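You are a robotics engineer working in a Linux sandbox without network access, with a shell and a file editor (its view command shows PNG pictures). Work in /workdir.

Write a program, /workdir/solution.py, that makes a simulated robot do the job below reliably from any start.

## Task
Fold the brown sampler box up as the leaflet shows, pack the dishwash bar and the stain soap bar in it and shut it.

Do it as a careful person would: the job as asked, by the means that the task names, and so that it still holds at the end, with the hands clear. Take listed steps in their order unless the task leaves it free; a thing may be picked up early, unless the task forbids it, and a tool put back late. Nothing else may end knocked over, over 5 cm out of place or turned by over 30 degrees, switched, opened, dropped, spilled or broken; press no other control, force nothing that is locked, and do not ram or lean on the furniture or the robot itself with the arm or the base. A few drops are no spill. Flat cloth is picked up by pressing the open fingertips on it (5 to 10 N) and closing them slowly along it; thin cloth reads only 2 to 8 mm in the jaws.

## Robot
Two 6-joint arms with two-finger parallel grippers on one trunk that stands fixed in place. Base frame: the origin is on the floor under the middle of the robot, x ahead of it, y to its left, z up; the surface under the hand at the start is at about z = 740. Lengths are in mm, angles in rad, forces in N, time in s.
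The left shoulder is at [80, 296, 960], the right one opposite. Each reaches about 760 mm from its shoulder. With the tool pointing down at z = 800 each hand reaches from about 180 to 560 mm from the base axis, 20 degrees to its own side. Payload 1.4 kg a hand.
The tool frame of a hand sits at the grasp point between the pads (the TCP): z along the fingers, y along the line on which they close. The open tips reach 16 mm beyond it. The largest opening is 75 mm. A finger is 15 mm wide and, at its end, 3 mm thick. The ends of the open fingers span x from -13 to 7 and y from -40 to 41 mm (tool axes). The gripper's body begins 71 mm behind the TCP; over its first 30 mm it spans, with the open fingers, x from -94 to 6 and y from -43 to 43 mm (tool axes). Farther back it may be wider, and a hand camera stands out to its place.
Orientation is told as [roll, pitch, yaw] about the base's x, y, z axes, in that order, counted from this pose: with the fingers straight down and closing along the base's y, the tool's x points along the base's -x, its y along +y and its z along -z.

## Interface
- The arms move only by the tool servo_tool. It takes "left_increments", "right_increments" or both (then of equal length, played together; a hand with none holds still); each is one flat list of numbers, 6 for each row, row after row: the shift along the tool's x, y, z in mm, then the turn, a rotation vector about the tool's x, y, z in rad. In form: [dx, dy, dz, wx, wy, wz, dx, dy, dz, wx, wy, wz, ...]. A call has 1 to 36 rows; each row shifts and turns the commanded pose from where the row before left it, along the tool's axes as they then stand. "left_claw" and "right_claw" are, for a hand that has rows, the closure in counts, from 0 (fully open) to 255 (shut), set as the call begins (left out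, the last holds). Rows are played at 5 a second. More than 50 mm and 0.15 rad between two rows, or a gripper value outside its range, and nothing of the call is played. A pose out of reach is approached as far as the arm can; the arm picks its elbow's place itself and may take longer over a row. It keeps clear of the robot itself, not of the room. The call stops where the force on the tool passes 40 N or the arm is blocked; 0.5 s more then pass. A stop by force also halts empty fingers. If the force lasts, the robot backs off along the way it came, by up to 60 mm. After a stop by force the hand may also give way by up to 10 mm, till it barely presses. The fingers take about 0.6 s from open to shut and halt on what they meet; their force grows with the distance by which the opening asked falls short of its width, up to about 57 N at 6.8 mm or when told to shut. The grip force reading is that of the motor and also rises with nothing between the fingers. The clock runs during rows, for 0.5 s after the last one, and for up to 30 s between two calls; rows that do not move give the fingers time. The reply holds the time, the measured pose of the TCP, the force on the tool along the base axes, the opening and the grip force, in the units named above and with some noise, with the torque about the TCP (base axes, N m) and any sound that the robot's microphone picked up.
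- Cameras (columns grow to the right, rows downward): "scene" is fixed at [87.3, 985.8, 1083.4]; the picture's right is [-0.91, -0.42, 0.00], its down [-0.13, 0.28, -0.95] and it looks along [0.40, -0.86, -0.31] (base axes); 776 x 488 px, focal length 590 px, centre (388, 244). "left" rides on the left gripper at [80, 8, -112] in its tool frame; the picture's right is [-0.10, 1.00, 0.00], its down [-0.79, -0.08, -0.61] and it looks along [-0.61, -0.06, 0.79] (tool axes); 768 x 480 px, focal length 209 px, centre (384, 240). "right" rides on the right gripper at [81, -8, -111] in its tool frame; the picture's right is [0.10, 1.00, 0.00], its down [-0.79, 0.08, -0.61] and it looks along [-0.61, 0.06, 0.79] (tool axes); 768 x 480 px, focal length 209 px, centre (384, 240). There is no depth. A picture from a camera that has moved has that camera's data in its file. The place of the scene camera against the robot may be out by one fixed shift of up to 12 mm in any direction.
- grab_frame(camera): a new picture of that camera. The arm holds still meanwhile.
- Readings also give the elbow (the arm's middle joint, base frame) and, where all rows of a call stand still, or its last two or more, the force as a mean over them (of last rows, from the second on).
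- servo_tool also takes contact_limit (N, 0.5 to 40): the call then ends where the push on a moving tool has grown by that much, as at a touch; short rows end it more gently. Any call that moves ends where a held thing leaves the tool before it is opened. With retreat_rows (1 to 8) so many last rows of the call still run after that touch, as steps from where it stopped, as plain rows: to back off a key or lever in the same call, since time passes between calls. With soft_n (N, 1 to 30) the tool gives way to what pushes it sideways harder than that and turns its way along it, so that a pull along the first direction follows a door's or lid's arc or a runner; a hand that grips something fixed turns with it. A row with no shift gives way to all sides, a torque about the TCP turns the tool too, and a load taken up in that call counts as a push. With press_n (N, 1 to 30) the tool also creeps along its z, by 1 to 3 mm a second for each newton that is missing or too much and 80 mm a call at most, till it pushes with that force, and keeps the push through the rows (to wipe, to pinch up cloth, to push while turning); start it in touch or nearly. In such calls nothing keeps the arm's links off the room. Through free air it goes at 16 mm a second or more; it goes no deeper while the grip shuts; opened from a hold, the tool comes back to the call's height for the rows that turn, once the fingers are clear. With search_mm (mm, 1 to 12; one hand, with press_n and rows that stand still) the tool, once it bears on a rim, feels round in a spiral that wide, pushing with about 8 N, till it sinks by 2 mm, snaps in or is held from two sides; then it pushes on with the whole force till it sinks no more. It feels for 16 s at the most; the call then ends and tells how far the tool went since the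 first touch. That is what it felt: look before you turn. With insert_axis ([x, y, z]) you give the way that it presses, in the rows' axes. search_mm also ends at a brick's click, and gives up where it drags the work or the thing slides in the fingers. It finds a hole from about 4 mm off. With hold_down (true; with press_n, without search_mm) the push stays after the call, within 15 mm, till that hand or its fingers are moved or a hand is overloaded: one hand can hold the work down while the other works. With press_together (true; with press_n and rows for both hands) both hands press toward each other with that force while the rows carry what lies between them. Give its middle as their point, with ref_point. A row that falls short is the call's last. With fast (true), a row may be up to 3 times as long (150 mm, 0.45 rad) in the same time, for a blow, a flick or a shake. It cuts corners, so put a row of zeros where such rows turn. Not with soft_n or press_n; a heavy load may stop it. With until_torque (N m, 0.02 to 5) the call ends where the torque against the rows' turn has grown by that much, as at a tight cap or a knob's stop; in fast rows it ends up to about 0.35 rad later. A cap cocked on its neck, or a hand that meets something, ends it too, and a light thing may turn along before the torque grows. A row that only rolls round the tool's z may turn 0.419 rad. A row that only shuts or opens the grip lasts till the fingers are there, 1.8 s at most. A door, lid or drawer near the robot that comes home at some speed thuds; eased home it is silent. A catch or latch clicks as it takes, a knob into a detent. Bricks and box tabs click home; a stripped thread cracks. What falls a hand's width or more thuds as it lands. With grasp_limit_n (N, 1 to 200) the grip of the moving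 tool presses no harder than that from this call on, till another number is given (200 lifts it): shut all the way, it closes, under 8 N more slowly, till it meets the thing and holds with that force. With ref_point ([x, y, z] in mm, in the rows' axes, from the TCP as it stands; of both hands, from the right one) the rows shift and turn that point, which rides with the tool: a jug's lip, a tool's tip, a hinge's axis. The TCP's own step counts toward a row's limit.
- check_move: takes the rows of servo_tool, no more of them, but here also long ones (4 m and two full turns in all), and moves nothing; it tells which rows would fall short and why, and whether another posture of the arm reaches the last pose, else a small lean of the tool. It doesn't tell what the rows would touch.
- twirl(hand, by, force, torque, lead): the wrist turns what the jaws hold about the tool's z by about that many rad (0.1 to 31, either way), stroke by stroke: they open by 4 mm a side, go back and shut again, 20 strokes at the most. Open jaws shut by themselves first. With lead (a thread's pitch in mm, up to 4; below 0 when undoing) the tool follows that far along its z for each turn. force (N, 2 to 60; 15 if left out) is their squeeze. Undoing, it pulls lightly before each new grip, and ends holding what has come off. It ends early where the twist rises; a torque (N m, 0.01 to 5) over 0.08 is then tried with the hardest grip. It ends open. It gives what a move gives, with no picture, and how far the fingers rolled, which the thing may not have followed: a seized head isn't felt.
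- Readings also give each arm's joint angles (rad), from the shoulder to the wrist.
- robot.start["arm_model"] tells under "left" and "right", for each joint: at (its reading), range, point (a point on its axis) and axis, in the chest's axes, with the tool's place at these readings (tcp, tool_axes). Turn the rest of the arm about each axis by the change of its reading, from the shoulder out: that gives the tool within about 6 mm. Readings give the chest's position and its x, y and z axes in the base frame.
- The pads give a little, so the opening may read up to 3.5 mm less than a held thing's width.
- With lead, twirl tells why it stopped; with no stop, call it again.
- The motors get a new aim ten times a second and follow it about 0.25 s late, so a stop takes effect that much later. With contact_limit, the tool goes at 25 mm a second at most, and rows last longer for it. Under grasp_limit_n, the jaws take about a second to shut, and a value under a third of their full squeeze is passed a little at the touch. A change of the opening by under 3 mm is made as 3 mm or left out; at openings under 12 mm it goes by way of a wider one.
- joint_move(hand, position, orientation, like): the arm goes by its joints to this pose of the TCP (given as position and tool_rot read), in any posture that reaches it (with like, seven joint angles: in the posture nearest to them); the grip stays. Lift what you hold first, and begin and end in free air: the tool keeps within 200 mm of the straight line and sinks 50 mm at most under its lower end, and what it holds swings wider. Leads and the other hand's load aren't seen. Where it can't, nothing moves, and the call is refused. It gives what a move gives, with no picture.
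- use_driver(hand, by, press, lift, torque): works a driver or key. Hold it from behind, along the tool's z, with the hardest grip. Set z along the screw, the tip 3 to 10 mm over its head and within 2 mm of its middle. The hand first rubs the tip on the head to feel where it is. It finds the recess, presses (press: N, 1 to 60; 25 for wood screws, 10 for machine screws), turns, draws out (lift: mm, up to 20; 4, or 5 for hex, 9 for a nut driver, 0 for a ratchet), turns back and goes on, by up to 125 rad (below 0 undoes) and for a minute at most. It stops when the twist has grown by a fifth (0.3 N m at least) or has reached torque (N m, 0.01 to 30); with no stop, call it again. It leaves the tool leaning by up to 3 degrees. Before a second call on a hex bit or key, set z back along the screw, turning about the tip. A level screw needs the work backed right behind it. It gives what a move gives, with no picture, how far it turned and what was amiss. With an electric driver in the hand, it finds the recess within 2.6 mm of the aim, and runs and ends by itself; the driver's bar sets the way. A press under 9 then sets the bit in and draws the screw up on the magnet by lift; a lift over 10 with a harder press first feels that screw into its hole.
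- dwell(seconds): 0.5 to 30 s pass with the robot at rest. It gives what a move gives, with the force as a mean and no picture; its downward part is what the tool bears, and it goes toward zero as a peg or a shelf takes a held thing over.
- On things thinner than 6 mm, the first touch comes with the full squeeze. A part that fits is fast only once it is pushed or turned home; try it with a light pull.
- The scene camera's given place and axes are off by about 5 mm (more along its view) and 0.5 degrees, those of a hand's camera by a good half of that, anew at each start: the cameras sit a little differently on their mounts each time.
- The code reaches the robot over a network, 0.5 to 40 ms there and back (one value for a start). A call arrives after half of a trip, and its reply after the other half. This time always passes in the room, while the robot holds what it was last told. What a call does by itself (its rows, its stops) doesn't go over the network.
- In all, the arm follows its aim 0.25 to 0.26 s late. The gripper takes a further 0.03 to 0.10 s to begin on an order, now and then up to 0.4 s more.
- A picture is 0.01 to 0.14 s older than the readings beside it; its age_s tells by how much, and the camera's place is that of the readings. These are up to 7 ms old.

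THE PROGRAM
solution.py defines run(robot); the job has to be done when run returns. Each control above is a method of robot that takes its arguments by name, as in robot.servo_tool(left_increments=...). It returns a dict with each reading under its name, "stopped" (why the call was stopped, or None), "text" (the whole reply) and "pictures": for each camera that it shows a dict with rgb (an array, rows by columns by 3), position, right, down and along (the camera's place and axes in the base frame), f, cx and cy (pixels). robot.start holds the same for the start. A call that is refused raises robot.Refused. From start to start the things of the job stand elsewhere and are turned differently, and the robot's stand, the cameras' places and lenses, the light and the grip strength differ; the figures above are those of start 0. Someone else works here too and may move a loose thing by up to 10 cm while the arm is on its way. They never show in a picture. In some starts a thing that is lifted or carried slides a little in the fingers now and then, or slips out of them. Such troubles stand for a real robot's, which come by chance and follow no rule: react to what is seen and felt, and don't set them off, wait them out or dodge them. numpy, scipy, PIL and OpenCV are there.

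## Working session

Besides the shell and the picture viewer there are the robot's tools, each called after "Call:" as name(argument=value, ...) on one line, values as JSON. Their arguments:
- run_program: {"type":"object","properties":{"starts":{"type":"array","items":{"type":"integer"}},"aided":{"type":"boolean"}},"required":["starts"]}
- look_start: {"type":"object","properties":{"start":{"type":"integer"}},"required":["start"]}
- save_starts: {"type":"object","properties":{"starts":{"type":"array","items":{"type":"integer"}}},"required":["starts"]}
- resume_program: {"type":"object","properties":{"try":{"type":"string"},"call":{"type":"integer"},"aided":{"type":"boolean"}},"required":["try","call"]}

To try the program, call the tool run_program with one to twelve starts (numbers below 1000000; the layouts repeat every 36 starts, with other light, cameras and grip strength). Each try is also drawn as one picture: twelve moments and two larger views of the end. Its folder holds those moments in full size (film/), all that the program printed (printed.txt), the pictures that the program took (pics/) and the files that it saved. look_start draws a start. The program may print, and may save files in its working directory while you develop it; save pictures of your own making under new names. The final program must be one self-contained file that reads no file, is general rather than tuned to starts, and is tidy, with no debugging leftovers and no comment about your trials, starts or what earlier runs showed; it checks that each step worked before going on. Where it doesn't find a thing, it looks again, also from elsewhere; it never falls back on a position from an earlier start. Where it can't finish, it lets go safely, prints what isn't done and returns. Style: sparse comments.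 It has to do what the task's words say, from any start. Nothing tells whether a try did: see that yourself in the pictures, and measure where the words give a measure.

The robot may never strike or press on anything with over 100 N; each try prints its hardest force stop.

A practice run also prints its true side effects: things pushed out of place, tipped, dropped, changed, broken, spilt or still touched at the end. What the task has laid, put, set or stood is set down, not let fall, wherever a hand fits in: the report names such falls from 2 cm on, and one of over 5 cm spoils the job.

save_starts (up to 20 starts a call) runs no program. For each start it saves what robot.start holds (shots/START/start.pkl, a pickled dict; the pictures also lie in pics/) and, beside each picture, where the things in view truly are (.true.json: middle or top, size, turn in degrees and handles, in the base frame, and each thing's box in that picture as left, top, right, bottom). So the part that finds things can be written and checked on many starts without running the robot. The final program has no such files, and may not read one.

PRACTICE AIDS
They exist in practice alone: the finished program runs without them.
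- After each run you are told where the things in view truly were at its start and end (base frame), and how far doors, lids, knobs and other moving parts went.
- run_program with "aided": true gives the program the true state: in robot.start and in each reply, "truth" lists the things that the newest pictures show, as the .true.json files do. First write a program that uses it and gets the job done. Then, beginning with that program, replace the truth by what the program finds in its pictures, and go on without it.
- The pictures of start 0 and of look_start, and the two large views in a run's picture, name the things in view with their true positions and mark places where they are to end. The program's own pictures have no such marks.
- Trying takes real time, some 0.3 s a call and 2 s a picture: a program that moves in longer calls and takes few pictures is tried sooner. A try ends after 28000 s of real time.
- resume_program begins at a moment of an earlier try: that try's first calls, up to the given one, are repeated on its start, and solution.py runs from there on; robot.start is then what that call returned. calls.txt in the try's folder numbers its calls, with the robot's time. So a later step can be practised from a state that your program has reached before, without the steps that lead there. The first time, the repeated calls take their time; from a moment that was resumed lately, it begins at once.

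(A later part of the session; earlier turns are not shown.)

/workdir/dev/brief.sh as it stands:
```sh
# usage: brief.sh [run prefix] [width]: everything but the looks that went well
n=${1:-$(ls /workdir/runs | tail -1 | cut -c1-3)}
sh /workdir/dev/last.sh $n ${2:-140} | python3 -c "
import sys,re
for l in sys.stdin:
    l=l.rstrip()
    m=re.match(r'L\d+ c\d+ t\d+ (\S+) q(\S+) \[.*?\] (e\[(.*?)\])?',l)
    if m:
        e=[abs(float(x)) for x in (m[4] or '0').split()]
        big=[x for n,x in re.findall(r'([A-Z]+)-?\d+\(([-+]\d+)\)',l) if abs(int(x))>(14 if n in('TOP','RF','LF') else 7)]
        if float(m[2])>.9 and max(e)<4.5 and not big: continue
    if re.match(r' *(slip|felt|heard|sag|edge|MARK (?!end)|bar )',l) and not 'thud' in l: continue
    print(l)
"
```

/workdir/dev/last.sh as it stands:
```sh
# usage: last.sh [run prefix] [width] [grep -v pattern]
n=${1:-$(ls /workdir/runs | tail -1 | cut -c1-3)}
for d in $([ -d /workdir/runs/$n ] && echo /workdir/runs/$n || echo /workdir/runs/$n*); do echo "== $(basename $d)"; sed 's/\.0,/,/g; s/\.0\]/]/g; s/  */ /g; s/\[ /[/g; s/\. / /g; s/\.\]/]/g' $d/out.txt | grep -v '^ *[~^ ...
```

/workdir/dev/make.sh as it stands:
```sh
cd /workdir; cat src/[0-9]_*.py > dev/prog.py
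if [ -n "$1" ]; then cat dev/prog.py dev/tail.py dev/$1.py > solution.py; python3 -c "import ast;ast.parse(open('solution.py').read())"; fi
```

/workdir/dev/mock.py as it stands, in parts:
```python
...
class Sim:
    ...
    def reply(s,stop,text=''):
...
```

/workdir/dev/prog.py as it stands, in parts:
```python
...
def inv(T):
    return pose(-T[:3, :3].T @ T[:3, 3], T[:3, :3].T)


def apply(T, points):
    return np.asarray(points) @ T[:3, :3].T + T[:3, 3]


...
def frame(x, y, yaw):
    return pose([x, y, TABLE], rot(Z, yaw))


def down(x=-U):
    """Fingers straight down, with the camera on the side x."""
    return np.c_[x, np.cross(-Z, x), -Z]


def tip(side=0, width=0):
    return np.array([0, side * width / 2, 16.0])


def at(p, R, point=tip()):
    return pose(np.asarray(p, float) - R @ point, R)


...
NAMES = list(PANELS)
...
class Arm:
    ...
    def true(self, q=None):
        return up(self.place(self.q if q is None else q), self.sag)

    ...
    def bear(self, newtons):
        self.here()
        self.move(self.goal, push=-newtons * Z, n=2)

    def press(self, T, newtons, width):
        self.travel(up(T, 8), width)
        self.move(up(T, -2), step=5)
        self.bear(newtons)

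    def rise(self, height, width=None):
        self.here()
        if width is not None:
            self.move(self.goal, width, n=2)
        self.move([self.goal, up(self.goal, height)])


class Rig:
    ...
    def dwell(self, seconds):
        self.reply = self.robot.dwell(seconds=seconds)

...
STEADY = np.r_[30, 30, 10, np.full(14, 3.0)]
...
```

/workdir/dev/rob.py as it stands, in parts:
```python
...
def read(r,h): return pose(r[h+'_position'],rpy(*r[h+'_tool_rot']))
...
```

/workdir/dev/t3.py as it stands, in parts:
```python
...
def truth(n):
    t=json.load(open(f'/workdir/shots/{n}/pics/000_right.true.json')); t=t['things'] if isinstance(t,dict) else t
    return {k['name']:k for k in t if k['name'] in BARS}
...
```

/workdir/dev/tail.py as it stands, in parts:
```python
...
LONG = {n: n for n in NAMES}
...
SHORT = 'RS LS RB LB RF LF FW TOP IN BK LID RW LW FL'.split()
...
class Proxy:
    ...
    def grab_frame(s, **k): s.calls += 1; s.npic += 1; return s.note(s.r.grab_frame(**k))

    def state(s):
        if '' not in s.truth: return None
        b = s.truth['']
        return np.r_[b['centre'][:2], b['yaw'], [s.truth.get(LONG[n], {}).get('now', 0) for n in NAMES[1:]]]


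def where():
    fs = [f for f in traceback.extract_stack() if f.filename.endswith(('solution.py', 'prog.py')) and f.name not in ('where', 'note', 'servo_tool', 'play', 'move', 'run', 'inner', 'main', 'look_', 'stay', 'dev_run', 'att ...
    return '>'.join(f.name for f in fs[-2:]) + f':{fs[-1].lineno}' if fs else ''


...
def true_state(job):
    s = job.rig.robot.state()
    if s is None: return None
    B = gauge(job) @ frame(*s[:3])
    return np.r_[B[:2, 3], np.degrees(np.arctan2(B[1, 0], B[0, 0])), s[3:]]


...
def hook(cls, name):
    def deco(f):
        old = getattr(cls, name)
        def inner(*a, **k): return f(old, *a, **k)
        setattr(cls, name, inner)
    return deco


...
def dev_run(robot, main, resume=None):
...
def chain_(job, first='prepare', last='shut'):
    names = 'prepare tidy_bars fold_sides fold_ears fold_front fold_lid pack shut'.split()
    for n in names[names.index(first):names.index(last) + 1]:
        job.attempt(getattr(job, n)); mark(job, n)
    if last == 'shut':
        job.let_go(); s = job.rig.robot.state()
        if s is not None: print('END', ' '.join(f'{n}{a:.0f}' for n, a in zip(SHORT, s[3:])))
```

Call:
run_program(starts=[2,5,25,10], aided=true)

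```text
start 2: the program ran to its end; ended at 1036 s after 679 calls; force stops 0; side effects: none; picture: runs/049_start2/film.png
truly, at the start (base frame, mm): brown sampler box middle [500.0, 200.0, 741.0], turned -23.0 degrees; dishwash bar middle [493.0, -235.0, 749.0], turned -10.0 degrees; brown sampler box inside top [501.0, 202.0, 743.0], turned -23.0 degrees; stain soap bar middle [634.0, -219.0, 749.0], turned -55.0 degrees; brown sampler box left lid wing middle [491.0, 444.0, 741.0], turned to 0.0 degrees (shut 90.0, open 0.0); brown sampler box left back ear middle [437.0, 345.0, 741.0], turned to 0.0 degrees (shut 90.0, open 0.0); brown sampler box left side middle [394.0, 246.0, 741.0], turned to -0.0 degrees (shut 90.0, open 0.0); brown sampler box lid middle [586.0, 399.0, 741.0], turned to 0.0 degrees (shut 90.0, open 0.0); brown sampler box lid flap middle [625.0, 492.0, 741.0], turned to 0.0 degrees (shut 90.0, open 0.0); brown sampler box back wall middle [544.0, 302.0, 741.0], turned to -0.0 degrees (shut 90.0, open 0.0); brown sampler box left front ear middle [351.0, 147.0, 741.0], turned to -0.0 degrees (shut 90.0, open 0.0)
truly, at the end (base frame, mm): brown sampler box middle [373.0, 42.0, 741.0], turned 0.0 degrees; dishwash bar middle [403.0, 38.0, 752.0], turned 90.0 degrees; brown sampler box inside top [373.0, 43.0, 743.0], turned 0.0 degrees; stain soap bar middle [336.0, 43.0, 752.0], turned 90.0 degrees; brown sampler box wall top middle [373.0, -37.0, 801.0], turned to 73.3 degrees (shut 90.0, open 0.0); brown sampler box left front ear middle [316.0, -37.0, 771.0], turned to 89.6 degrees (shut 90.0, open 0.0); brown sampler box front wall middle [373.0, -40.0, 771.0], turned to 89.8 degrees (shut 90.0, open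 0.0); brown sampler box inner wall middle [373.0, -33.0, 773.0], turned to 105.7 degrees (shut 90.0, open 0.0); brown sampler box lid flap middle [373.0, -29.0, 775.0], turned to 87.8 degrees (shut 90.0, open 0.0); brown sampler box left back ear middle [315.0, 119.0, 771.0], turned to 90.4 degrees (shut 90.0, open 0.0); brown sampler box back wall middle [373.0, 124.0, 771.0], turned to 87.9 degrees (shut 90.0, open 0.0); brown sampler box right back ear middle [430.0, 120.0, 771.0], turned to 90.2 degrees (shut 90.0, open 0.0); brown sampler box left side middle [286.0, 41.0, 771.0], turned to 89.4 degrees (shut 90.0, open 0.0); brown sampler box left lid wing middle [292.0, 45.0, 777.0], turned to 93.9 degrees (shut 90.0, open 0.0); brown sampler box lid middle [373.0, 49.0, 800.0], turned to 92.1 degrees (shut 90.0, open 0.0); brown sampler box right lid wing middle [453.0, 45.0, 777.0], turned to 95.1 degrees (shut 90.0, open 0.0)
truly, parts that move: brown sampler box left lid wing turns from 90 (shut) to 0 (open) degrees: 0 at the start, 0 to 159.5 on the way, 93.9 at the end; brown sampler box left back ear turns from 90 (shut) to 0 (open) degrees: 0 at the start, -26.3 to 172.1 on the way, 90.4 at the end; brown sampler box left side turns from 90 (shut) to 0 (open) degrees: -0 at the start, -0 to 147.2 on the way, 89.4 at the end; brown sampler box lid turns from 90 (shut) to 0 (open) degrees: 0 at the start, -5.7 to 92.5 on the way, 92.1 at the end; brown sampler box lid flap turns from 90 (shut) to 0 (open) degrees: 0 at the start, 0 to 136 on the way, 87.8 at the end; brown sampler box back wall turns from 90 (shut) to 0 (open) degrees: -0 at the start, -2.3 to 90.4 on the way, 87.9 at the end; brown sampler box left front ear turns from 90 (shut) to 0 (open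) degrees: -0 at the start, -26 to 172.1 on the way, 89.6 at the end; brown sampler box inner wall turns from 90 (shut) to 0 (open) degrees: 0 at the start, 0 to 128.2 on the way, 105.7 at the end

start 5: the program ran to its end; ended at 1036 s after 718 calls; force stops 1, the hardest at 40 N; side effects: none; picture: runs/049_start5/film.png
truly, at the start (base frame, mm): brown sampler box middle [489.0, 118.0, 741.0], turned 41.0 degrees; dishwash bar middle [348.0, -279.0, 749.0], turned -180.0 degrees; brown sampler box inside top [487.0, 119.0, 743.0], turned 41.0 degrees; stain soap bar middle [540.0, -249.0, 749.0], turned -45.0 degrees; brown sampler box lid flap middle [279.0, 356.0, 741.0], turned to 0.0 degrees (shut 90.0, open 0.0); brown sampler box right lid wing middle [422.0, 352.0, 741.0], turned to 0.0 degrees (shut 90.0, open 0.0); brown sampler box lid middle [346.0, 280.0, 741.0], turned to -0.0 degrees (shut 90.0, open 0.0); brown sampler box left lid wing middle [265.0, 214.0, 741.0], turned to 0.0 degrees (shut 90.0, open 0.0); brown sampler box back wall middle [415.0, 201.0, 741.0], turned to -0.0 degrees (shut 90.0, open 0.0); brown sampler box right back ear middle [504.0, 275.0, 741.0], turned to 0.0 degrees (shut 90.0, open 0.0); brown sampler box left front ear middle [473.0, -39.0, 741.0], turned to -0.0 degrees (shut 90.0, open 0.0); brown sampler box left side middle [402.0, 42.0, 741.0], turned to 0.0 degrees (shut 90.0, open 0.0); brown sampler box left back ear middle [331.0, 123.0, 741.0], turned to 0.0 degrees (shut 90.0, open 0.0); brown sampler box wall top middle [583.0, 10.0, 741.0], turned to 0.0 degrees (shut 90.0, open 0.0); brown sampler box inner wall middle [604.0, -14.0, 741.0], turned to 0.0 degrees (shut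 90.0, open 0.0); brown sampler box front wall middle [562.0, 35.0, 741.0], turned to -0.0 degrees (shut 90.0, open 0.0)
truly, at the end (base frame, mm): brown sampler box middle [347.0, 49.0, 741.0], turned 2.0 degrees; dishwash bar middle [380.0, 42.0, 752.0], turned -89.0 degrees; brown sampler box inside top [347.0, 50.0, 743.0], turned 2.0 degrees; stain soap bar middle [312.0, 42.0, 752.0], turned 90.0 degrees; brown sampler box wall top middle [350.0, -30.0, 800.0], turned to 76.8 degrees (shut 90.0, open 0.0); brown sampler box left front ear middle [293.0, -32.0, 771.0], turned to 89.6 degrees (shut 90.0, open 0.0); brown sampler box front wall middle [350.0, -33.0, 771.0], turned to 89.7 degrees (shut 90.0, open 0.0); brown sampler box inner wall middle [350.0, -26.0, 772.0], turned to 102.3 degrees (shut 90.0, open 0.0); brown sampler box lid flap middle [350.0, -21.0, 776.0], turned to 87.9 degrees (shut 90.0, open 0.0); brown sampler box left back ear middle [287.0, 125.0, 771.0], turned to 89.7 degrees (shut 90.0, open 0.0); brown sampler box back wall middle [344.0, 131.0, 771.0], turned to 87.8 degrees (shut 90.0, open 0.0); brown sampler box right back ear middle [402.0, 129.0, 771.0], turned to 89.7 degrees (shut 90.0, open 0.0); brown sampler box left side middle [260.0, 46.0, 771.0], turned to 89.3 degrees (shut 90.0, open 0.0); brown sampler box left lid wing middle [267.0, 49.0, 777.0], turned to 93.7 degrees (shut 90.0, open 0.0); brown sampler box lid middle [347.0, 56.0, 800.0], turned to 91.9 degrees (shut 90.0, open 0.0); brown sampler box right lid wing middle [427.0, 55.0, 777.0], turned to 95.1 degrees (shut 90.0, open 0.0)
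truly, parts that move: brown sampler box lid flap turns from 90 (shut) to 0 (open) degrees: 0 at the start, 0 to 135.8 on the way, 87.9 at the end; brown sampler box right lid wing turns from 90 (shut) to 0 (open) degrees: 0 at the start, 0 to 162.1 on the way, 95.1 at the end; brown sampler box lid turns from 90 (shut) to 0 (open) degrees: -0 at the start, -1.7 to 92 on the way, 91.9 at the end; brown sampler box left lid wing turns from 90 (shut) to 0 (open) degrees: 0 at the start, 0 to 159.5 on the way, 93.7 at the end; brown sampler box back wall turns from 90 (shut) to 0 (open) degrees: -0 at the start, -2.3 to 90.4 on the way, 87.8 at the end; brown sampler box right back ear turns from 90 (shut) to 0 (open) degrees: 0 at the start, -24.6 to 172.1 on the way, 89.7 at the end; brown sampler box left front ear turns from 90 (shut) to 0 (open) degrees: -0 at the start, -24.5 to 172.1 on the way, 89.6 at the end; brown sampler box left side turns from 90 (shut) to 0 (open) degrees: 0 at the start, 0 to 146.7 on the way, 89.3 at the end

start 25: the program ran to its end; ended at 1031 s after 695 calls; force stops 4, the hardest at 40 N; side effects: none; picture: runs/049_start25/film.png
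truly, at the start (base frame, mm): brown sampler box middle [410.0, 338.0, 741.0], turned -168.0 degrees; dishwash bar middle [290.0, -161.0, 749.0], turned 107.0 degrees; brown sampler box inside top [410.0, 336.0, 743.0], turned -168.0 degrees; stain soap bar middle [415.0, -163.0, 749.0], turned -130.0 degrees; brown sampler box right side middle [297.0, 314.0, 741.0], turned to -0.0 degrees (shut 90.0, open 0.0); brown sampler box front wall middle [387.0, 446.0, 741.0], turned to -0.0 degrees (shut 90.0, open 0.0); brown sampler box right front ear middle [274.0, 419.0, 741.0], turned to -0.0 degrees (shut 90.0, open 0.0); brown sampler box wall top middle [380.0, 478.0, 741.0], turned to -0.0 degrees (shut 90.0, open 0.0); brown sampler box right lid wing middle [354.0, 101.0, 741.0], turned to 0.0 degrees (shut 90.0, open 0.0); brown sampler box inner wall middle [373.0, 509.0, 741.0], turned to 0.0 degrees (shut 90.0, open 0.0); brown sampler box back wall middle [433.0, 230.0, 741.0], turned to -0.0 degrees (shut 90.0, open 0.0); brown sampler box left side middle [523.0, 362.0, 741.0], turned to -0.0 degrees (shut 90.0, open 0.0); brown sampler box right back ear middle [319.0, 209.0, 741.0], turned to 0.0 degrees (shut 90.0, open 0.0); brown sampler box left front ear middle [500.0, 467.0, 741.0], turned to -0.0 degrees (shut 90.0, open 0.0); brown sampler box lid flap middle [476.0, 28.0, 741.0], turned to 0.0 degrees (shut 90.0, open 0.0); brown sampler box left back ear middle [545.0, 257.0, 741.0], turned to 0.0 degrees (shut 90.0, open 0.0)
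truly, at the end (base frame, mm): brown sampler box middle [357.0, 47.0, 741.0], turned 1.0 degrees; dishwash bar middle [388.0, 46.0, 752.0], turned -89.0 degrees; brown sampler box inside top [357.0, 49.0, 743.0], turned 1.0 degrees; stain soap bar middle [322.0, 44.0, 752.0], turned -90.0 degrees; brown sampler box wall top middle [358.0, -32.0, 800.0], turned to 77.2 degrees (shut 90.0, open 0.0); brown sampler box left front ear middle [300.0, -32.0, 771.0], turned to 89.6 degrees (shut 90.0, open 0.0); brown sampler box front wall middle [358.0, -35.0, 771.0], turned to 89.7 degrees (shut 90.0, open 0.0); brown sampler box inner wall middle [358.0, -28.0, 772.0], turned to 101.9 degrees (shut 90.0, open 0.0); brown sampler box lid flap middle [358.0, -23.0, 776.0], turned to 88.1 degrees (shut 90.0, open 0.0); brown sampler box left back ear middle [298.0, 124.0, 771.0], turned to 89.7 degrees (shut 90.0, open 0.0); brown sampler box back wall middle [355.0, 130.0, 771.0], turned to 87.8 degrees (shut 90.0, open 0.0); brown sampler box right back ear middle [413.0, 126.0, 771.0], turned to 89.5 degrees (shut 90.0, open 0.0); brown sampler box left side middle [270.0, 46.0, 771.0], turned to 89.3 degrees (shut 90.0, open 0.0); brown sampler box left lid wing middle [276.0, 49.0, 778.0], turned to 93.2 degrees (shut 90.0, open 0.0); brown sampler box lid middle [356.0, 54.0, 800.0], turned to 91.7 degrees (shut 90.0, open 0.0); brown sampler box right lid wing middle [436.0, 52.0, 778.0], turned to 96.4 degrees (shut 90.0, open 0.0)
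truly, parts that move: brown sampler box right side turns from 90 (shut) to 0 (open) degrees: -0 at the start, -0 to 146.6 on the way, 89.3 at the end; brown sampler box front wall turns from 90 (shut) to 0 (open) degrees: -0 at the start, -0.3 to 90.5 on the way, 89.7 at the end; brown sampler box right front ear turns from 90 (shut) to 0 (open) degrees: -0 at the start, -24.3 to 172.1 on the way, 89.6 at the end; brown sampler box wall top turns from 90 (shut) to 0 (open) degrees: -0 at the start, -0.5 to 84.2 on the way, 77.2 at the end; brown sampler box right lid wing turns from 90 (shut) to 0 (open) degrees: 0 at the start, 0 to 164.3 on the way, 96.4 at the end; brown sampler box inner wall turns from 90 (shut) to 0 (open) degrees: 0 at the start, 0 to 128.2 on the way, 101.9 at the end; brown sampler box back wall turns from 90 (shut) to 0 (open) degrees: -0 at the start, -2.3 to 90.4 on the way, 87.8 at the end; brown sampler box left side turns from 90 (shut) to 0 (open) degrees: -0 at the start, -0 to 146.4 on the way, 89.3 at the end

start 10: the program ran to its end; ended at 1096 s after 747 calls; force stops 1, the hardest at 40 N; side effects: none; picture: runs/049_start10/film.png
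truly, at the start (base frame, mm): brown sampler box middle [476.0, 279.0, 741.0], turned 160.0 degrees; dishwash bar middle [471.0, -206.0, 749.0], turned 6.0 degrees; brown sampler box inside top [475.0, 278.0, 743.0], turned 160.0 degrees; stain soap bar middle [620.0, -205.0, 749.0], turned 43.0 degrees; brown sampler box right back ear middle [330.0, 217.0, 741.0], turned to 0.0 degrees (shut 90.0, open 0.0); brown sampler box right side middle [367.0, 319.0, 741.0], turned to -0.0 degrees (shut 90.0, open 0.0); brown sampler box back wall middle [438.0, 175.0, 741.0], turned to -0.0 degrees (shut 90.0, open 0.0); brown sampler box right lid wing middle [303.0, 108.0, 741.0], turned to 0.0 degrees (shut 90.0, open 0.0); brown sampler box lid middle [402.0, 76.0, 741.0], turned to -0.0 degrees (shut 90.0, open 0.0); brown sampler box right front ear middle [404.0, 420.0, 741.0], turned to -0.0 degrees (shut 90.0, open 0.0); brown sampler box left back ear middle [548.0, 139.0, 741.0], turned to 0.0 degrees (shut 90.0, open 0.0); brown sampler box front wall middle [513.0, 384.0, 741.0], turned to -0.0 degrees (shut 90.0, open 0.0); brown sampler box left side middle [584.0, 240.0, 741.0], turned to -0.0 degrees (shut 90.0, open 0.0); brown sampler box left lid wing middle [499.0, 37.0, 741.0], turned to 0.0 degrees (shut 90.0, open 0.0); brown sampler box lid flap middle [368.0, -19.0, 741.0], turned to 0.0 degrees (shut 90.0, open 0.0); brown sampler box wall top middle [524.0, 414.0, 741.0], turned to -0.0 degrees (shut 90.0, open 0.0)
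truly, at the end (base frame, mm): brown sampler box middle [372.0, 43.0, 741.0], turned 0.0 degrees; dishwash bar middle [402.0, 42.0, 752.0], turned 90.0 degrees; brown sampler box inside top [372.0, 45.0, 743.0], turned 0.0 degrees; stain soap bar middle [336.0, 35.0, 752.0], turned 90.0 degrees; brown sampler box wall top middle [372.0, -35.0, 800.0], turned to 81.5 degrees (shut 90.0, open 0.0); brown sampler box front wall middle [372.0, -39.0, 771.0], turned to 89.6 degrees (shut 90.0, open 0.0); brown sampler box inner wall middle [372.0, -32.0, 772.0], turned to 97.7 degrees (shut 90.0, open 0.0); brown sampler box left back ear middle [314.0, 121.0, 771.0], turned to 89.6 degrees (shut 90.0, open 0.0); brown sampler box lid flap middle [372.0, -27.0, 772.0], turned to 86.7 degrees (shut 90.0, open 0.0); brown sampler box back wall middle [371.0, 126.0, 771.0], turned to 87.9 degrees (shut 90.0, open 0.0); brown sampler box right back ear middle [429.0, 122.0, 771.0], turned to 89.6 degrees (shut 90.0, open 0.0); brown sampler box left side middle [285.0, 43.0, 771.0], turned to 89.5 degrees (shut 90.0, open 0.0); brown sampler box left lid wing middle [291.0, 47.0, 776.0], turned to 94.4 degrees (shut 90.0, open 0.0); brown sampler box lid middle [372.0, 50.0, 798.0], turned to 93.2 degrees (shut 90.0, open 0.0); brown sampler box right lid wing middle [452.0, 48.0, 776.0], turned to 95.1 degrees (shut 90.0, open 0.0); brown sampler box right side middle [458.0, 44.0, 771.0], turned to 89.5 degrees (shut 90.0, open 0.0)
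truly, parts that move: brown sampler box right back ear turns from 90 (shut) to 0 (open) degrees: 0 at the start, -25.9 to 172.1 on the way, 89.6 at the end; brown sampler box right side turns from 90 (shut) to 0 (open) degrees: -0 at the start, -0 to 147.1 on the way, 89.5 at the end; brown sampler box back wall turns from 90 (shut) to 0 (open) degrees: -0 at the start, -2.3 to 90.4 on the way, 87.9 at the end; brown sampler box right lid wing turns from 90 (shut) to 0 (open) degrees: 0 at the start, 0 to 162.4 on the way, 95.1 at the end; brown sampler box lid turns from 90 (shut) to 0 (open) degrees: -0 at the start, -2.6 to 93.2 on the way, 93.2 at the end; brown sampler box right front ear turns from 90 (shut) to 0 (open) degrees: -0 at the start, -25.6 to 172.1 on the way, 89.6 at the end; brown sampler box left back ear turns from 90 (shut) to 0 (open) degrees: 0 at the start, -24.7 to 172.1 on the way, 89.6 at the end; brown sampler box front wall turns from 90 (shut) to 0 (open) degrees: -0 at the start, -0.2 to 90.5 on the way, 89.6 at the end
```

```bash
cd /workdir; cp dev/prog.py dev/prog_049.py; sh dev/brief.sh 049
```

```text
== 049_start10
study l t12 [155, 143, 174, 134] chi [4, 8, 4, 5] [467.4 274.7 159.7] [476 279 160]
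study l t38 [52, 113, 120, 135, 123, 150, 92] chi [9, 9, 7, 3, 7, 16, 4, 17, 4, 3, 10] [463.9 277.1 159.9] [476 279 160]
study r t72 [139, 174, 110, 147, 126, 121, 111] chi [9, 9, 7, 3, 7, 16, 4, 17, 4, 3, 10, 6, 2, 17, 10, 12, 7, 4] [464 279.2 160.1] [476 279
L32 c418 t626 fold_front q0.98 [376 61 -2] e[0.5 1.2 -0.1] TOP8(-9) IN57(+8)
 F r [-14 -1 28] fold_front>roll_front:1361
 F l [-13 -1 27] take>scoop:1098
 STOP 552 row 1 (left hand): F at 40 N (the readings take>scoop:1099
 F l [-13 -1 28] take>scoop:1098
 F l [-13 -0 30] take>scoop:1099
 F l [-16 -2 32] take>scoop:1101
L46 c626 t912 take q0.98 [370 32 2] e[-0.2 -2.1 0 ] LS89(-8) FW90(-6) TOP84(-9) IN97(+6) FL29(-0)
L48 c659 t964 raise_back q0.97 [360 42 0] e[-0.2 -1.1 -0.1] TOP83(-11) BK90(-57)
L50 c676 t989 look_inside q0.93 [359 46 0] e[-1.1 3 0 ] FW90(-8)
pack [456 -260 6] 34 True
pack [456 -396 42] -34 True
L54 c741 t1087 shut q0.95 [360 41 0] e[-0.5 -1.8 0.2] LB90(-5) LF90(+10) TOP82(+6) BK88(+1) LID93(+15)
END RS90 LS90 RB90 LB90 RF90 LF90 FW90 TOP82 IN98 BK88 LID93 RW95 LW94 FL87
MARK end c747 t1096 pics138 real796 cpu37
== 049_start2
study l t12 [53, 163, 178, 187] chi [1, 2, 2, 1] [507.1 196.7 -23.7] [500 200 -23]
study l t55 [55, 144, 132, 150, 161, 172, 122] chi [3, 3, 3, 1, 3, 7, 3, 8, 5, 2, 6] [469.1 133.3 -22.2] [465 135 -22]
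study r t89 [160, 189, 119, 187, 133, 148, 138] chi [3, 3, 3, 1, 3, 7, 3, 8, 5, 2, 6, 1, 3, 6, 6, 4, 1, 2] [468.1 131 -22.5] [465 135 -22]
L15 c229 t371 fold_ear q0.98 [369 65 3] e[3.6 -2.9 2.2] RS89(+11) RB91(+1) LF-12(+7)
L29 c368 t567 fold_front q0.98 [395 65 -1] e[-0.5 -0.7 -0 ] TOP9(-10) IN54(+8)
L40 c536 t811 fold_wing q0.98 [401 34 1] e[-0.3 -0.1 -0.2] LS89(-7) LB92(-8) TOP77(+6) IN103(-6) BK2(-2) LW94(-1)
L45 c597 t903 seat_top q0.97 [374 40 0] e[-1 0.9 0.4] TOP73(+10) IN106(-8)
L46 c608 t922 look_inside q0.93 [373 39 0] e[-2 -0.1 0.4] RF90(+9) LF90(+7) TOP74(+9) IN106(-8) RW95(+6)
pack [472 -240 154] 34 True
L47 c627 t953 look_inside q0.93 [374 38 0] e[-0.8 -1 0.3] RF90(+8) LF90(+8) TOP74(+9) IN106(-8) RW95(+10)
pack [460 -392 106] -34 True
L48 c646 t987 look_inside q0.92 [374 39 0] e[-1.5 0.9 0.3] RF90(+8) LF90(+11) TOP73(+9) IN106(-8) RW95(+6)
L49 c650 t993 shut q0.95 [375 38 0] e[-0.3 0.7 -0 ] LF90(+12) TOP73(+10) IN106(-8) RW95(+15)
L50 c673 t1028 shut q0.93 [373 36 0] e[-2.1 -3 -0 ] LB90(-7) LF90(+11) TOP73(+9) IN106(-8) BK88(+3) LID92(+19)
END RS89 LS89 RB90 LB90 RF90 LF90 FW90 TOP73 IN106 BK88 LID92 RW95 LW94 FL88
MARK end c679 t1036 pics126 real753 cpu34
== 049_start25
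study l t12 [202, 195, 213, 136] chi [3, 4, 2, 5] [417.6 331.8 -168.7] [410 338 -168]
study l t55 [53, 118, 140, 127, 184, 218, 127] chi [3, 2, 4, 7, 4, 18, 5, 7, 3, 4, 1] [384.1 266.2 -169.9] [380 273 -169]
study r t88 [216, 226, 149, 164, 185, 173, 127] chi [3, 2, 4, 7, 4, 18, 5, 7, 3, 4, 1, 3, 4, 16, 11, 10, 2, 3] [384.3 269.2 -169.5] [380 273
 STOP 109 row 6 (left hand): F at 40 N (the readings take>pinch:1080
 F l [-2 -2 29] take>pinch:1069
 F l [-6 -4 29] take>pinch:1078
 STOP 167 row 6 (left hand): F at 40 N (the readings take>pinch:1080
 STOP 333 row 1 (right hand): F at 40 N (the reading take>pinch:1069
 STOP 360 row 1 (right hand): F at 40 N (the reading take>pinch:1069
 F r [-12 -2 27] fold_front>roll_front:1361
pack [288 -260 108] 34 True
pack [420 -264 52] -34 True
END RS89 LS89 RB90 LB90 RF90 LF90 FW90 TOP77 IN102 BK88 LID92 RW96 LW93 FL88
MARK end c695 t1031 pics133 real757 cpu36
== 049_start5
study l t12 [38, 188, 157, 133] chi [3, 0, 1, 4] [511.2 107 40.6] [489 118 41]
study l t65 [29, 108, 129, 103, 106, 184, 93] chi [3, 1, 4, 4, 5, 7, 6, 4, 4, 1, 4] [426.4 148 40.4] [406 158 41]
study r t99 [144, 198, 105, 143, 174, 132, 115] chi [3, 1, 4, 4, 5, 7, 6, 4, 4, 1, 4, 1, 3, 12, 10, 2, 1, 1] [421.6 141.3 39 ] [406 158 41]
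 STOP 101 row 6 (left hand): F at 40 N (the readings take>pinch:1080
L38 c479 t680 raise_back q0.98 [360 32 0] e[-0.5 0.2 -0.6] TOP84(-15) BK29(+1)
L48 c630 t901 raise_back q0.97 [360 35 0] e[0.6 0.3 0 ] TOP78(-11) BK89(-58)
L49 c636 t907 seat_top q0.95 [358 35 0] e[-0.9 1 -0.2] TOP77(+6) RW95(+15)
pack [348 -296 0] 34 True
pack [472 -276 136] -34 True
L53 c689 t992 shut q0.94 [359 35 0] e[-0.1 0.7 -0.3] TOP77(+6) RW95(+15)
END RS89 LS89 RB90 LB90 RF90 LF90 FW90 TOP77 IN102 BK88 LID92 RW95 LW94 FL88
MARK end c718 t1036 pics134 real738 cpu36
```

View /workdir/runs/049_start2/film.png

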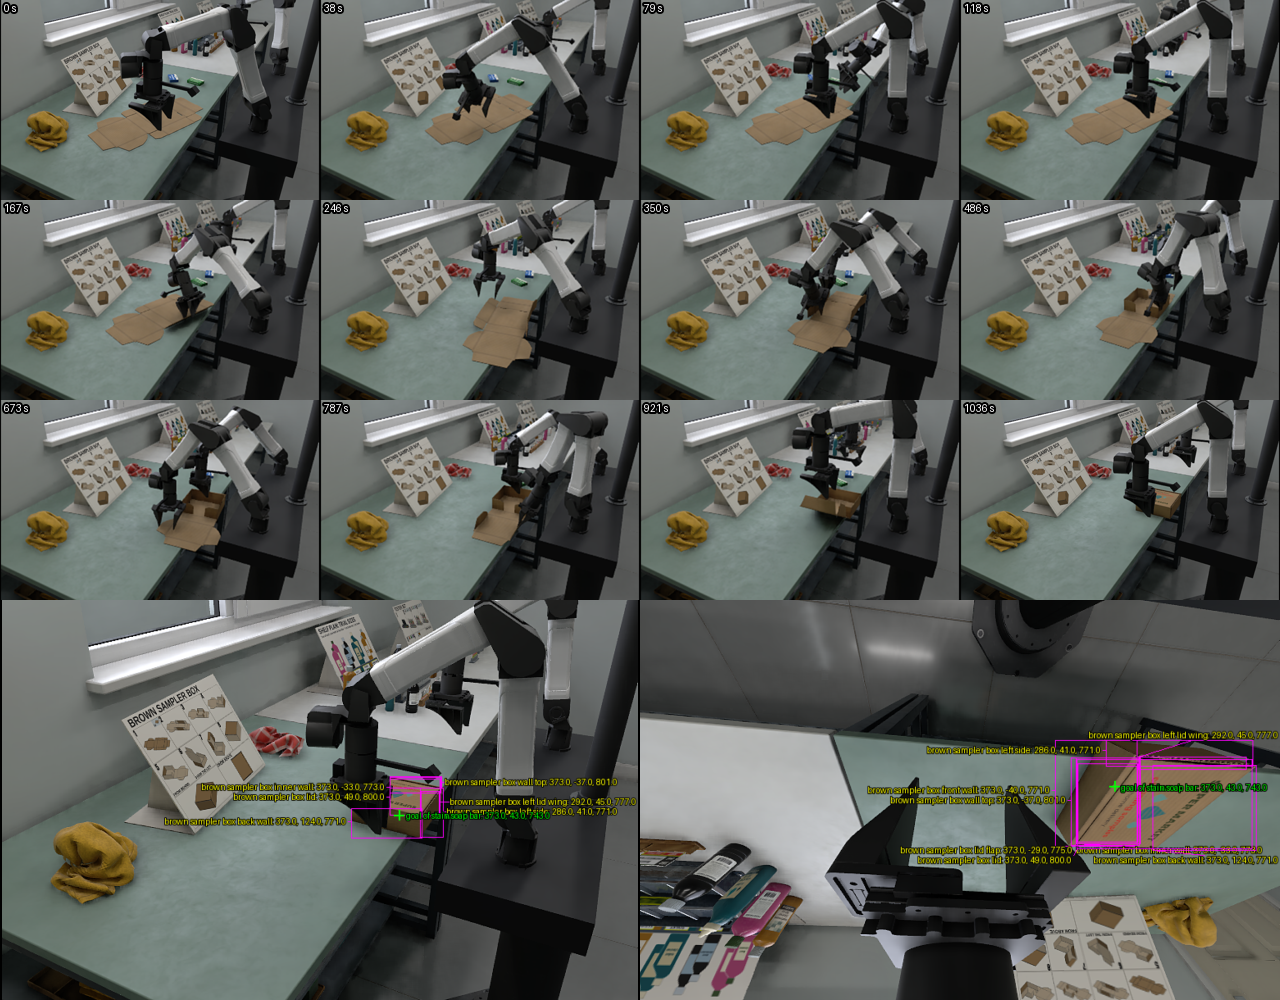

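```bash
cd /workdir; sh dev/last.sh 049_start5 150 | sed -n '/MARK fold_ears/,/MARK fold_front/p'; sed -n 1,200p dev/mj.py | head -120
```

```text
MARK fold_ears c372 t531 pics82 real348 cpu22
L31 c377 t541 fold_front q0.97 [397 62 1] e[0.2 0.6 -0.3] 
L32 c392 t563 take q0.98 [394 59 1] e[-1 -0 -0.2] IN9(+0)
L33 c407 t586 take q0.98 [396 56 -1] e[-1.1 0.7 0.1] IN17(+2)
L34 c421 t602 fold_front q0.99 [378 62 -1] e[0.6 1.7 0.1] TOP8(-9) IN59(+7)
L35 c433 t617 fold_front q0.98 [377 61 -1] e[-0.8 1.4 -0.1] FW36(+0) IN33(+1)
 slip fold_front>roll_front:1353
 heard: click, click fold_front>roll_front:1361
L36 c458 t648 fold_front q0.98 [385 60 2] e[-1 1.5 0.2] FW90(+1) TOP84(-1) IN95(+3)
MARK fold_front c458 t648 pics94 real435 cpu25
"""Job on the mock, with looks replaced by the truth."""
import os; os.environ['OMP_NUM_THREADS']='1'
import sys; sys.path.insert(0,'/workdir/dev')
import mock, prog; from prog import *
np.set_printoptions(precision=1,suppress=True,linewidth=200)
ORDER='sideR sideL bearR bearL fearR fearL front top inner back lid wingR wingL flap'.split()
class R:
    def __init__(s,S): s.S=S; s.start=S.start; s.maxF=0; s.log=None
    def fix(s,r):
        if r.get('sound'): r['text']+=' heard: click, click'
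        for h in('left','right'): s.maxF=max(s.maxF,np.linalg.norm(r[h+'_force']))
        if s.log: s.log(r)
        return r
    def servo_tool(s,**k): return s.fix(s.S.servo_tool(**k))
    def dwell(s,**k): return s.fix(s.S.dwell(**k))
def truth(S):
    B=S.body('base'); a=S.angles()
    return np.r_[B[:2,3],np.degrees(np.arctan2(B[1,0],B[0,0])),[a[n] for n in ORDER]]
class MJ(Job):
    err=np.zeros(17)
    def look(s,arm,*poses):
        s.spread=STEADY.copy(); s.prior=truth(s.rig.robot.S)+s.err; s.believe(s.prior.copy())
    def seek_bar(s,name):
        B=s.rig.robot.S.body('bar%d'%BARS.index(name)); return np.r_[B[:2,3],np.degrees(np.arctan2(B[1,0],B[0,0]))]
def make(arms=None,**k):
    S=mock.Sim(arms=arms,**k); job=MJ(R(S)); job.edge=k.get('edge',215); job.room=np.maximum(0,job.edge+425-GRID[...,0]); job.look(None)
    return S,job
```

```bash
cd /workdir; cat >> dev/tail.py <<'EOF'


PEEK = {}


@hook(Rig, 'play')
def _(old, rig, *a, **k):
    try:
        old(rig, *a, **k)
    finally:
        w = where()
        if PEEK and w.split(':')[0].split('>')[-1] in PEEK['in']:
            p = rig.robot; t0 = {n: id(v) for n, v in p.truth.items()}
            for cam in PEEK.get('cams', ['scene']): p.grab_frame(camera=cam)
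            s = p.state()
            print('   P', p.calls, w.split('>')[-1], np.round(s[:3]), *[f"{n}{s[3 + SHORT.index(n)]:.0f}{'?' * (t0.get(LONG[NAMES[1 + SHORT.index(n)]]) == id(p.truth.get(LONG[NAMES[1 + SHORT.index(n)]])))}" for n in PEEK['show'].split()], *[(np.round(rig.reply[h + '_force']), rig.reply[h + '_gripper_width']) for h in PEEK.get('arms', [])])
EOF
cat > dev/m1.py <<'EOF'


PEEK = {'in': ['raise_front', 'roll_front'], 'show': 'FW TOP IN', 'cams': ['left'], 'arms': ['right']}
def run(robot): dev_run(robot, lambda job: chain_(job, 'fold_front', 'fold_front'), '049_start5/mark_c407')
EOF
sh dev/make.sh m1
```

```text
(no output)
```

Call:
resume_program(try="049_start5", call=407, aided=true)

```text
start 5: the program ran to its end; ended at 649 s after 76 calls; force stops 1, the hardest at 40 N; side effects: none; picture: runs/050_start5/film.png
truly, at the start (base frame, mm): brown sampler box middle [489.0, 118.0, 741.0], turned 41.0 degrees; dishwash bar middle [348.0, -279.0, 749.0], turned -180.0 degrees; brown sampler box inside top [487.0, 119.0, 743.0], turned 41.0 degrees; stain soap bar middle [540.0, -249.0, 749.0], turned -45.0 degrees; brown sampler box lid flap middle [279.0, 356.0, 741.0], turned to 0.0 degrees (shut 90.0, open 0.0); brown sampler box right lid wing middle [422.0, 352.0, 741.0], turned to 0.0 degrees (shut 90.0, open 0.0); brown sampler box lid middle [346.0, 280.0, 741.0], turned to -0.0 degrees (shut 90.0, open 0.0); brown sampler box left lid wing middle [265.0, 214.0, 741.0], turned to 0.0 degrees (shut 90.0, open 0.0); brown sampler box back wall middle [415.0, 201.0, 741.0], turned to -0.0 degrees (shut 90.0, open 0.0); brown sampler box right back ear middle [504.0, 275.0, 741.0], turned to 0.0 degrees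 (shut 90.0, open 0.0); brown sampler box left front ear middle [473.0, -39.0, 741.0], turned to -0.0 degrees (shut 90.0, open 0.0); brown sampler box left side middle [402.0, 42.0, 741.0], turned to 0.0 degrees (shut 90.0, open 0.0); brown sampler box left back ear middle [331.0, 123.0, 741.0], turned to 0.0 degrees (shut 90.0, open 0.0); brown sampler box wall top middle [583.0, 10.0, 741.0], turned to 0.0 degrees (shut 90.0, open 0.0); brown sampler box inner wall middle [604.0, -14.0, 741.0], turned to 0.0 degrees (shut 90.0, open 0.0); brown sampler box front wall middle [562.0, 35.0, 741.0], turned to -0.0 degrees (shut 90.0, open 0.0)
truly, at the end (base frame, mm): brown sampler box middle [372.0, 74.0, 741.0], turned 5.0 degrees; dishwash bar middle [348.0, -279.0, 749.0], turned -180.0 degrees; brown sampler box inside top [372.0, 75.0, 743.0], turned 5.0 degrees; stain soap bar middle [469.0, -256.0, 749.0], turned -45.0 degrees; brown sampler box wall top middle [379.0, -4.0, 800.0], turned to 85.0 degrees (shut 90.0, open 0.0); brown sampler box left back ear middle [308.0, 146.0, 771.0], turned to 90.3 degrees (shut 90.0, open 0.0); brown sampler box back wall middle [362.0, 184.0, 741.0], turned to -0.0 degrees (shut 90.0, open 0.0); brown sampler box front wall middle [379.0, -8.0, 771.0], turned to 89.5 degrees (shut 90.0, open 0.0); brown sampler box inner wall middle [379.0, -1.0, 771.0], turned to 94.3 degrees (shut 90.0, open 0.0); brown sampler box lid middle [353.0, 289.0, 741.0], turned to 0.0 degrees (shut 90.0, open 0.0); brown sampler box right back ear middle [422.0, 157.0, 771.0], turned to 90.0 degrees (shut 90.0, open 0.0); brown sampler box left side middle [285.0, 66.0, 771.0], turned to 89.1 degrees (shut 90.0, open 0.0); brown sampler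 box left lid wing middle [248.0, 283.0, 742.0], turned to 0.0 degrees (shut 90.0, open 0.0); brown sampler box right lid wing middle [456.0, 302.0, 742.0], turned to 0.5 degrees (shut 90.0, open 0.0); brown sampler box lid flap middle [343.0, 390.0, 742.0], turned to 0.0 degrees (shut 90.0, open 0.0); brown sampler box right side middle [459.0, 82.0, 771.0], turned to 89.1 degrees (shut 90.0, open 0.0)
truly, parts that move: brown sampler box lid flap turns from 90 (shut) to 0 (open) degrees: 0 at the start, 0 to 0 on the way, 0 at the end; brown sampler box right lid wing turns from 90 (shut) to 0 (open) degrees: 0 at the start, 0 to 0.7 on the way, 0.5 at the end; brown sampler box lid turns from 90 (shut) to 0 (open) degrees: -0 at the start, -0.2 to 0.2 on the way, 0 at the end; brown sampler box left lid wing turns from 90 (shut) to 0 (open) degrees: 0 at the start, 0 to 0.1 on the way, 0 at the end; brown sampler box back wall turns from 90 (shut) to 0 (open) degrees: -0 at the start, -0.4 to 3.5 on the way, -0 at the end; brown sampler box right back ear turns from 90 (shut) to 0 (open) degrees: 0 at the start, -24.6 to 172.1 on the way, 90 at the end; brown sampler box left front ear turns from 90 (shut) to 0 (open) degrees: -0 at the start, -24.5 to 172.1 on the way, 89.6 at the end; brown sampler box left side turns from 90 (shut) to 0 (open) degrees: 0 at the start, 0 to 146.7 on the way, 89.1 at the end
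```

```bash
cd /workdir; sh dev/last.sh
```

```text
== 050_start5
L0 c412 t590 fold_front q0.98 [397 56 -1] e[-0.9 1.1 0.1] 
L1 c426 t605 fold_front q0.99 [377 61 -1] e[0.3 1 -0.8] TOP10(-11) IN55(+9)
 P 432 raise_front:1328 [364 75 2] FW74 TOP0 IN22 (array([-7., -9., -4]), 2.7)
 P 434 raise_front:1329 [364 75 1] FW42 TOP3 IN37 (array([6., 3., -0]), 2.7)
L2 c440 t620 fold_front q0.98 [376 61 -1] e[-0.6 0.9 0.4] FW35(+0) IN31(+1)
 P 442 roll_front:1347 [364 75 1] FW35 TOP1 IN31 (array([0., -0., 3]), 53.7)
 P 444 roll_front:1347 [364 75 1] FW35 TOP1 IN31 (array([2., 0., 1]), 53.7)
 P 446 roll_front:1348 [364 75 1] FW90 TOP5 IN40 (array([-5., -4., 1]), 53.7)
 P 448 roll_front:1349 [364 75 1] FW90 TOP14 IN74 (array([-3., -4., 7]), 54.0)
 P 450 roll_front:1350 [364 75 1] FW90 TOP14 IN76 (array([-6., -6., 6]), 54.0)
 P 452 roll_front:1353 [364 75 1] FW90 TOP12 IN102 (array([-4., -7., 7]), 44.3)
 P 454 roll_front:1353 [364 75 1] FW90 TOP10 IN126 (array([-6., -5., 6]), 32.1)
 P 456 roll_front:1353 [364 75 1] FW90 TOP23 IN131 (array([-5., -5., 5]), 21.9)
 slip fold_front>roll_front:1354
 P 459 roll_front:1354 [364 75 1] FW90 TOP37 IN126 (array([-3., -4., 6]), 20.5)
 P 460 roll_front:1354 [364 75 1] FW90 TOP37 IN126 (array([-3., -4., 6]), 20.5)
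 P 462 roll_front:1355 [364 75 1] FW90 TOP39 IN126 (array([-2., -4., 7]), 20.8)
 P 464 roll_front:1356 [364 75 1] FW90 TOP57 IN122 (array([-5., -5., 2]), 8.4)
 P 466 roll_front:1357 [364 75 1] FW90 TOP59 IN121 (array([-6., -5., 8]), 8.4)
 P 468 roll_front:1361 [364 75 1] FW90 TOP59 IN120 (array([-5., -4., 12]), 8.4)
 P 470 roll_front:1361 [366 74 3] FW90 TOP60 IN120 (array([-12., -7., 16]), 8.4)
 P 472 roll_front:1361 [371 73 5] FW90 TOP61 IN119 (array([-14., -6., 21]), 8.6)
 heard: click, click fold_front>roll_front:1361
 P 474 roll_front:1361 [372 72 5] FW90 TOP81 IN99 (array([-10., -2., 26]), 10.0)
 P 476 roll_front:1362 [372 72 5] FW90 TOP84 IN96 (array([0., 0., 24]), 13.8)
L3 c483 t649 fold_front q0.97 [384 60 3] e[-0.6 1.1 0 ] FW90(+1) TOP85(-2) IN94(+3)
MARK fold_front c483 t649 pics28 real65 cpu3
MARK end c483 t649 pics28 real65 cpu3
```

```bash
cd /workdir; cat > dev/m1.py <<'EOF'


def peek(job, tag, cam='right'):
    p = job.rig.robot; p.grab_frame(camera=cam); s = p.state()
    print(tag, p.calls, np.round(s[:3]), s[9:12], job.right.width, np.round(job.rig.reply['right_force']), 'tip', apply(inv(frame(*true_state(job)[:3])) @ job.right.true(), tip()))
def main(job):
    job.spread = STEADY.copy(); arm = job.right
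    for v, F in ((-76.5, 9), (-76.5, 16), (-76.5, 23), (-70, 16), (-70, 23)):
        arm.press(job.B @ at([0, v, 61], down(-V)), F, 0); job.rig.dwell(1)
        peek(job, f'press {v} {F}')
        arm.rise(30); peek(job, '   up')
    job.rig.dwell(30); peek(job, 'later')
def run(robot): dev_run(robot, main, '049_start2/mark_c597')
EOF
sh dev/make.sh m1
```

```text
(no output)
```

Call:
resume_program(try="049_start2", call=597, aided=true)

```text
start 2: the program ran to its end; ended at 973 s after 42 calls; force stops 0; side effects: none; picture: runs/051_start2/film.png
truly, at the start (base frame, mm): brown sampler box middle [500.0, 200.0, 741.0], turned -23.0 degrees; dishwash bar middle [493.0, -235.0, 749.0], turned -10.0 degrees; brown sampler box inside top [501.0, 202.0, 743.0], turned -23.0 degrees; stain soap bar middle [634.0, -219.0, 749.0], turned -55.0 degrees; brown sampler box left lid wing middle [491.0, 444.0, 741.0], turned to 0.0 degrees (shut 90.0, open 0.0); brown sampler box left back ear middle [437.0, 345.0, 741.0], turned to 0.0 degrees (shut 90.0, open 0.0); brown sampler box left side middle [394.0, 246.0, 741.0], turned to -0.0 degrees (shut 90.0, open 0.0); brown sampler box lid middle [586.0, 399.0, 741.0], turned to 0.0 degrees (shut 90.0, open 0.0); brown sampler box lid flap middle [625.0, 492.0, 741.0], turned to 0.0 degrees (shut 90.0, open 0.0); brown sampler box back wall middle [544.0, 302.0, 741.0], turned to -0.0 degrees (shut 90.0, open 0.0); brown sampler box left front ear middle [351.0, 147.0, 741.0], turned to -0.0 degrees (shut 90.0, open 0.0)
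truly, at the end (base frame, mm): brown sampler box middle [373.0, 41.0, 741.0], turned 0.0 degrees; dishwash bar middle [471.0, -237.0, 749.0], turned -26.0 degrees; brown sampler box inside top [373.0, 43.0, 743.0], turned 0.0 degrees; stain soap bar middle [458.0, -387.0, 749.0], turned -74.0 degrees; brown sampler box wall top middle [374.0, -38.0, 800.0], turned to 79.3 degrees (shut 90.0, open 0.0); brown sampler box inner wall middle [374.0, -34.0, 772.0], turned to 99.8 degrees (shut 90.0, open 0.0); brown sampler box front wall middle [374.0, -41.0, 771.0], turned to 89.6 degrees (shut 90.0, open 0.0); brown sampler box left front ear middle [316.0, -38.0, 771.0], turned to 89.6 degrees (shut 90.0, open 0.0); brown sampler box right front ear middle [432.0, -37.0, 771.0], turned to 89.6 degrees (shut 90.0, open 0.0); brown sampler box left side middle [286.0, 40.0, 771.0], turned to 88.7 degrees (shut 90.0, open 0.0); brown sampler box right side middle [461.0, 41.0, 771.0], turned to 88.7 degrees (shut 90.0, open 0.0); brown sampler box left lid wing middle [292.0, 230.0, 831.0], turned to 93.9 degrees (shut 90.0, open 0.0); brown sampler box lid flap middle [372.0, 296.0, 872.0], turned to 80.3 degrees (shut 90.0, open 0.0); brown sampler box lid middle [372.0, 238.0, 810.0], turned to -0.4 degrees (shut 90.0, open 0.0); brown sampler box left back ear middle [315.0, 118.0, 771.0], turned to 91.7 degrees (shut 90.0, open 0.0); brown sampler box right back ear middle [431.0, 120.0, 771.0], turned to 89.6 degrees (shut 90.0, open 0.0)
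truly, parts that move: brown sampler box left lid wing turns from 90 (shut) to 0 (open) degrees: 0 at the start, 0 to 159.5 on the way, 93.9 at the end; brown sampler box left back ear turns from 90 (shut) to 0 (open) degrees: 0 at the start, -26.3 to 172.1 on the way, 91.7 at the end; brown sampler box left side turns from 90 (shut) to 0 (open) degrees: -0 at the start, -0 to 147.2 on the way, 88.7 at the end; brown sampler box lid turns from 90 (shut) to 0 (open) degrees: 0 at the start, -5.7 to 11.6 on the way, -0.4 at the end; brown sampler box lid flap turns from 90 (shut) to 0 (open) degrees: 0 at the start, 0 to 136 on the way, 80.3 at the end; brown sampler box back wall turns from 90 (shut) to 0 (open) degrees: -0 at the start, -2.3 to 89.8 on the way, 31.8 at the end; brown sampler box left front ear turns from 90 (shut) to 0 (open) degrees: -0 at the start, -26 to 172.1 on the way, 89.6 at the end; brown sampler box inner wall turns from 90 (shut) to 0 (open) degrees: 0 at the start, 0 to 128.2 on the way, 99.8 at the end
```

```bash
cd /workdir; sh dev/last.sh
```

```text
== 051_start2
press -76.5 9 603 [373 42 0] [89.8 73.4 105.6] 0.0 [1 -1 10] tip [0 -74.8 62.5]
 up 605 [373 42 0] [89.8 73.4 105.6] 0.0 [2 1 -3] tip [3.8 -71.4 88.9]
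press -76.5 16 611 [373 42 0] [89.8 73.5 105.6] 0.0 [-2 -2 16] tip [1 -74.6 60.8]
 up 613 [373 42 0] [89.8 73.5 105.6] 0.0 [1 1 -2] tip [3.5 -72.2 86.4]
press -76.5 23 619 [373 41 0] [89.6 79.2 100 ] 0.0 [0 1 25] tip [-0.7 -74.6 59.2]
 up 621 [373 41 0] [89.6 79.3 99.8] 0.0 [0 -0 -2] tip [2.3 -71.1 83.9]
press -70 16 627 [373 41 0] [89.6 79.3 99.8] 0.0 [-3 -2 16] tip [-1.2 -69.4 58.8]
 up 629 [373 41 0] [89.6 79.3 99.8] 0.0 [1 1 -3] tip [0.5 -67.7 84.2]
press -70 23 635 [373 41 0] [89.6 79.3 99.8] 0.0 [1 2 0] tip [-4.9 -64.9 43.5]
 up 637 [373 41 0] [89.6 79.3 99.8] 0.0 [0 1 -3] tip [-2.3 -63.6 68.9]
later 639 [373 41 0] [89.6 79.3 99.8] 0.0 [2 2 -1] tip [-4.6 -65.8 71.2]
MARK end c639 t973 pics11 real35 cpu1
```

```bash
cd /workdir; python3 - <<'EOF'
s=open('dev/m1.py').read()
a=s.index('    for v, F'); b=s.index('def run')
s=s[:a]+'''    arm.press(job.B @ at([0, -78.5, 61], down(-V)), 18, 0)
    for F in (24, 28, 32, 36, 40):
        try: arm.bear(F)
        except HeldUp: break
        peek(job, f'press {F}')
    arm.rise(30); peek(job, '   up')
    job.rig.dwell(30); peek(job, 'later')
    chain_(job, 'pack', 'shut')
'''+s[b:]
open('dev/m1.py','w').write(s)
EOF
sh dev/make.sh m1
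```

```text
(no output)
```

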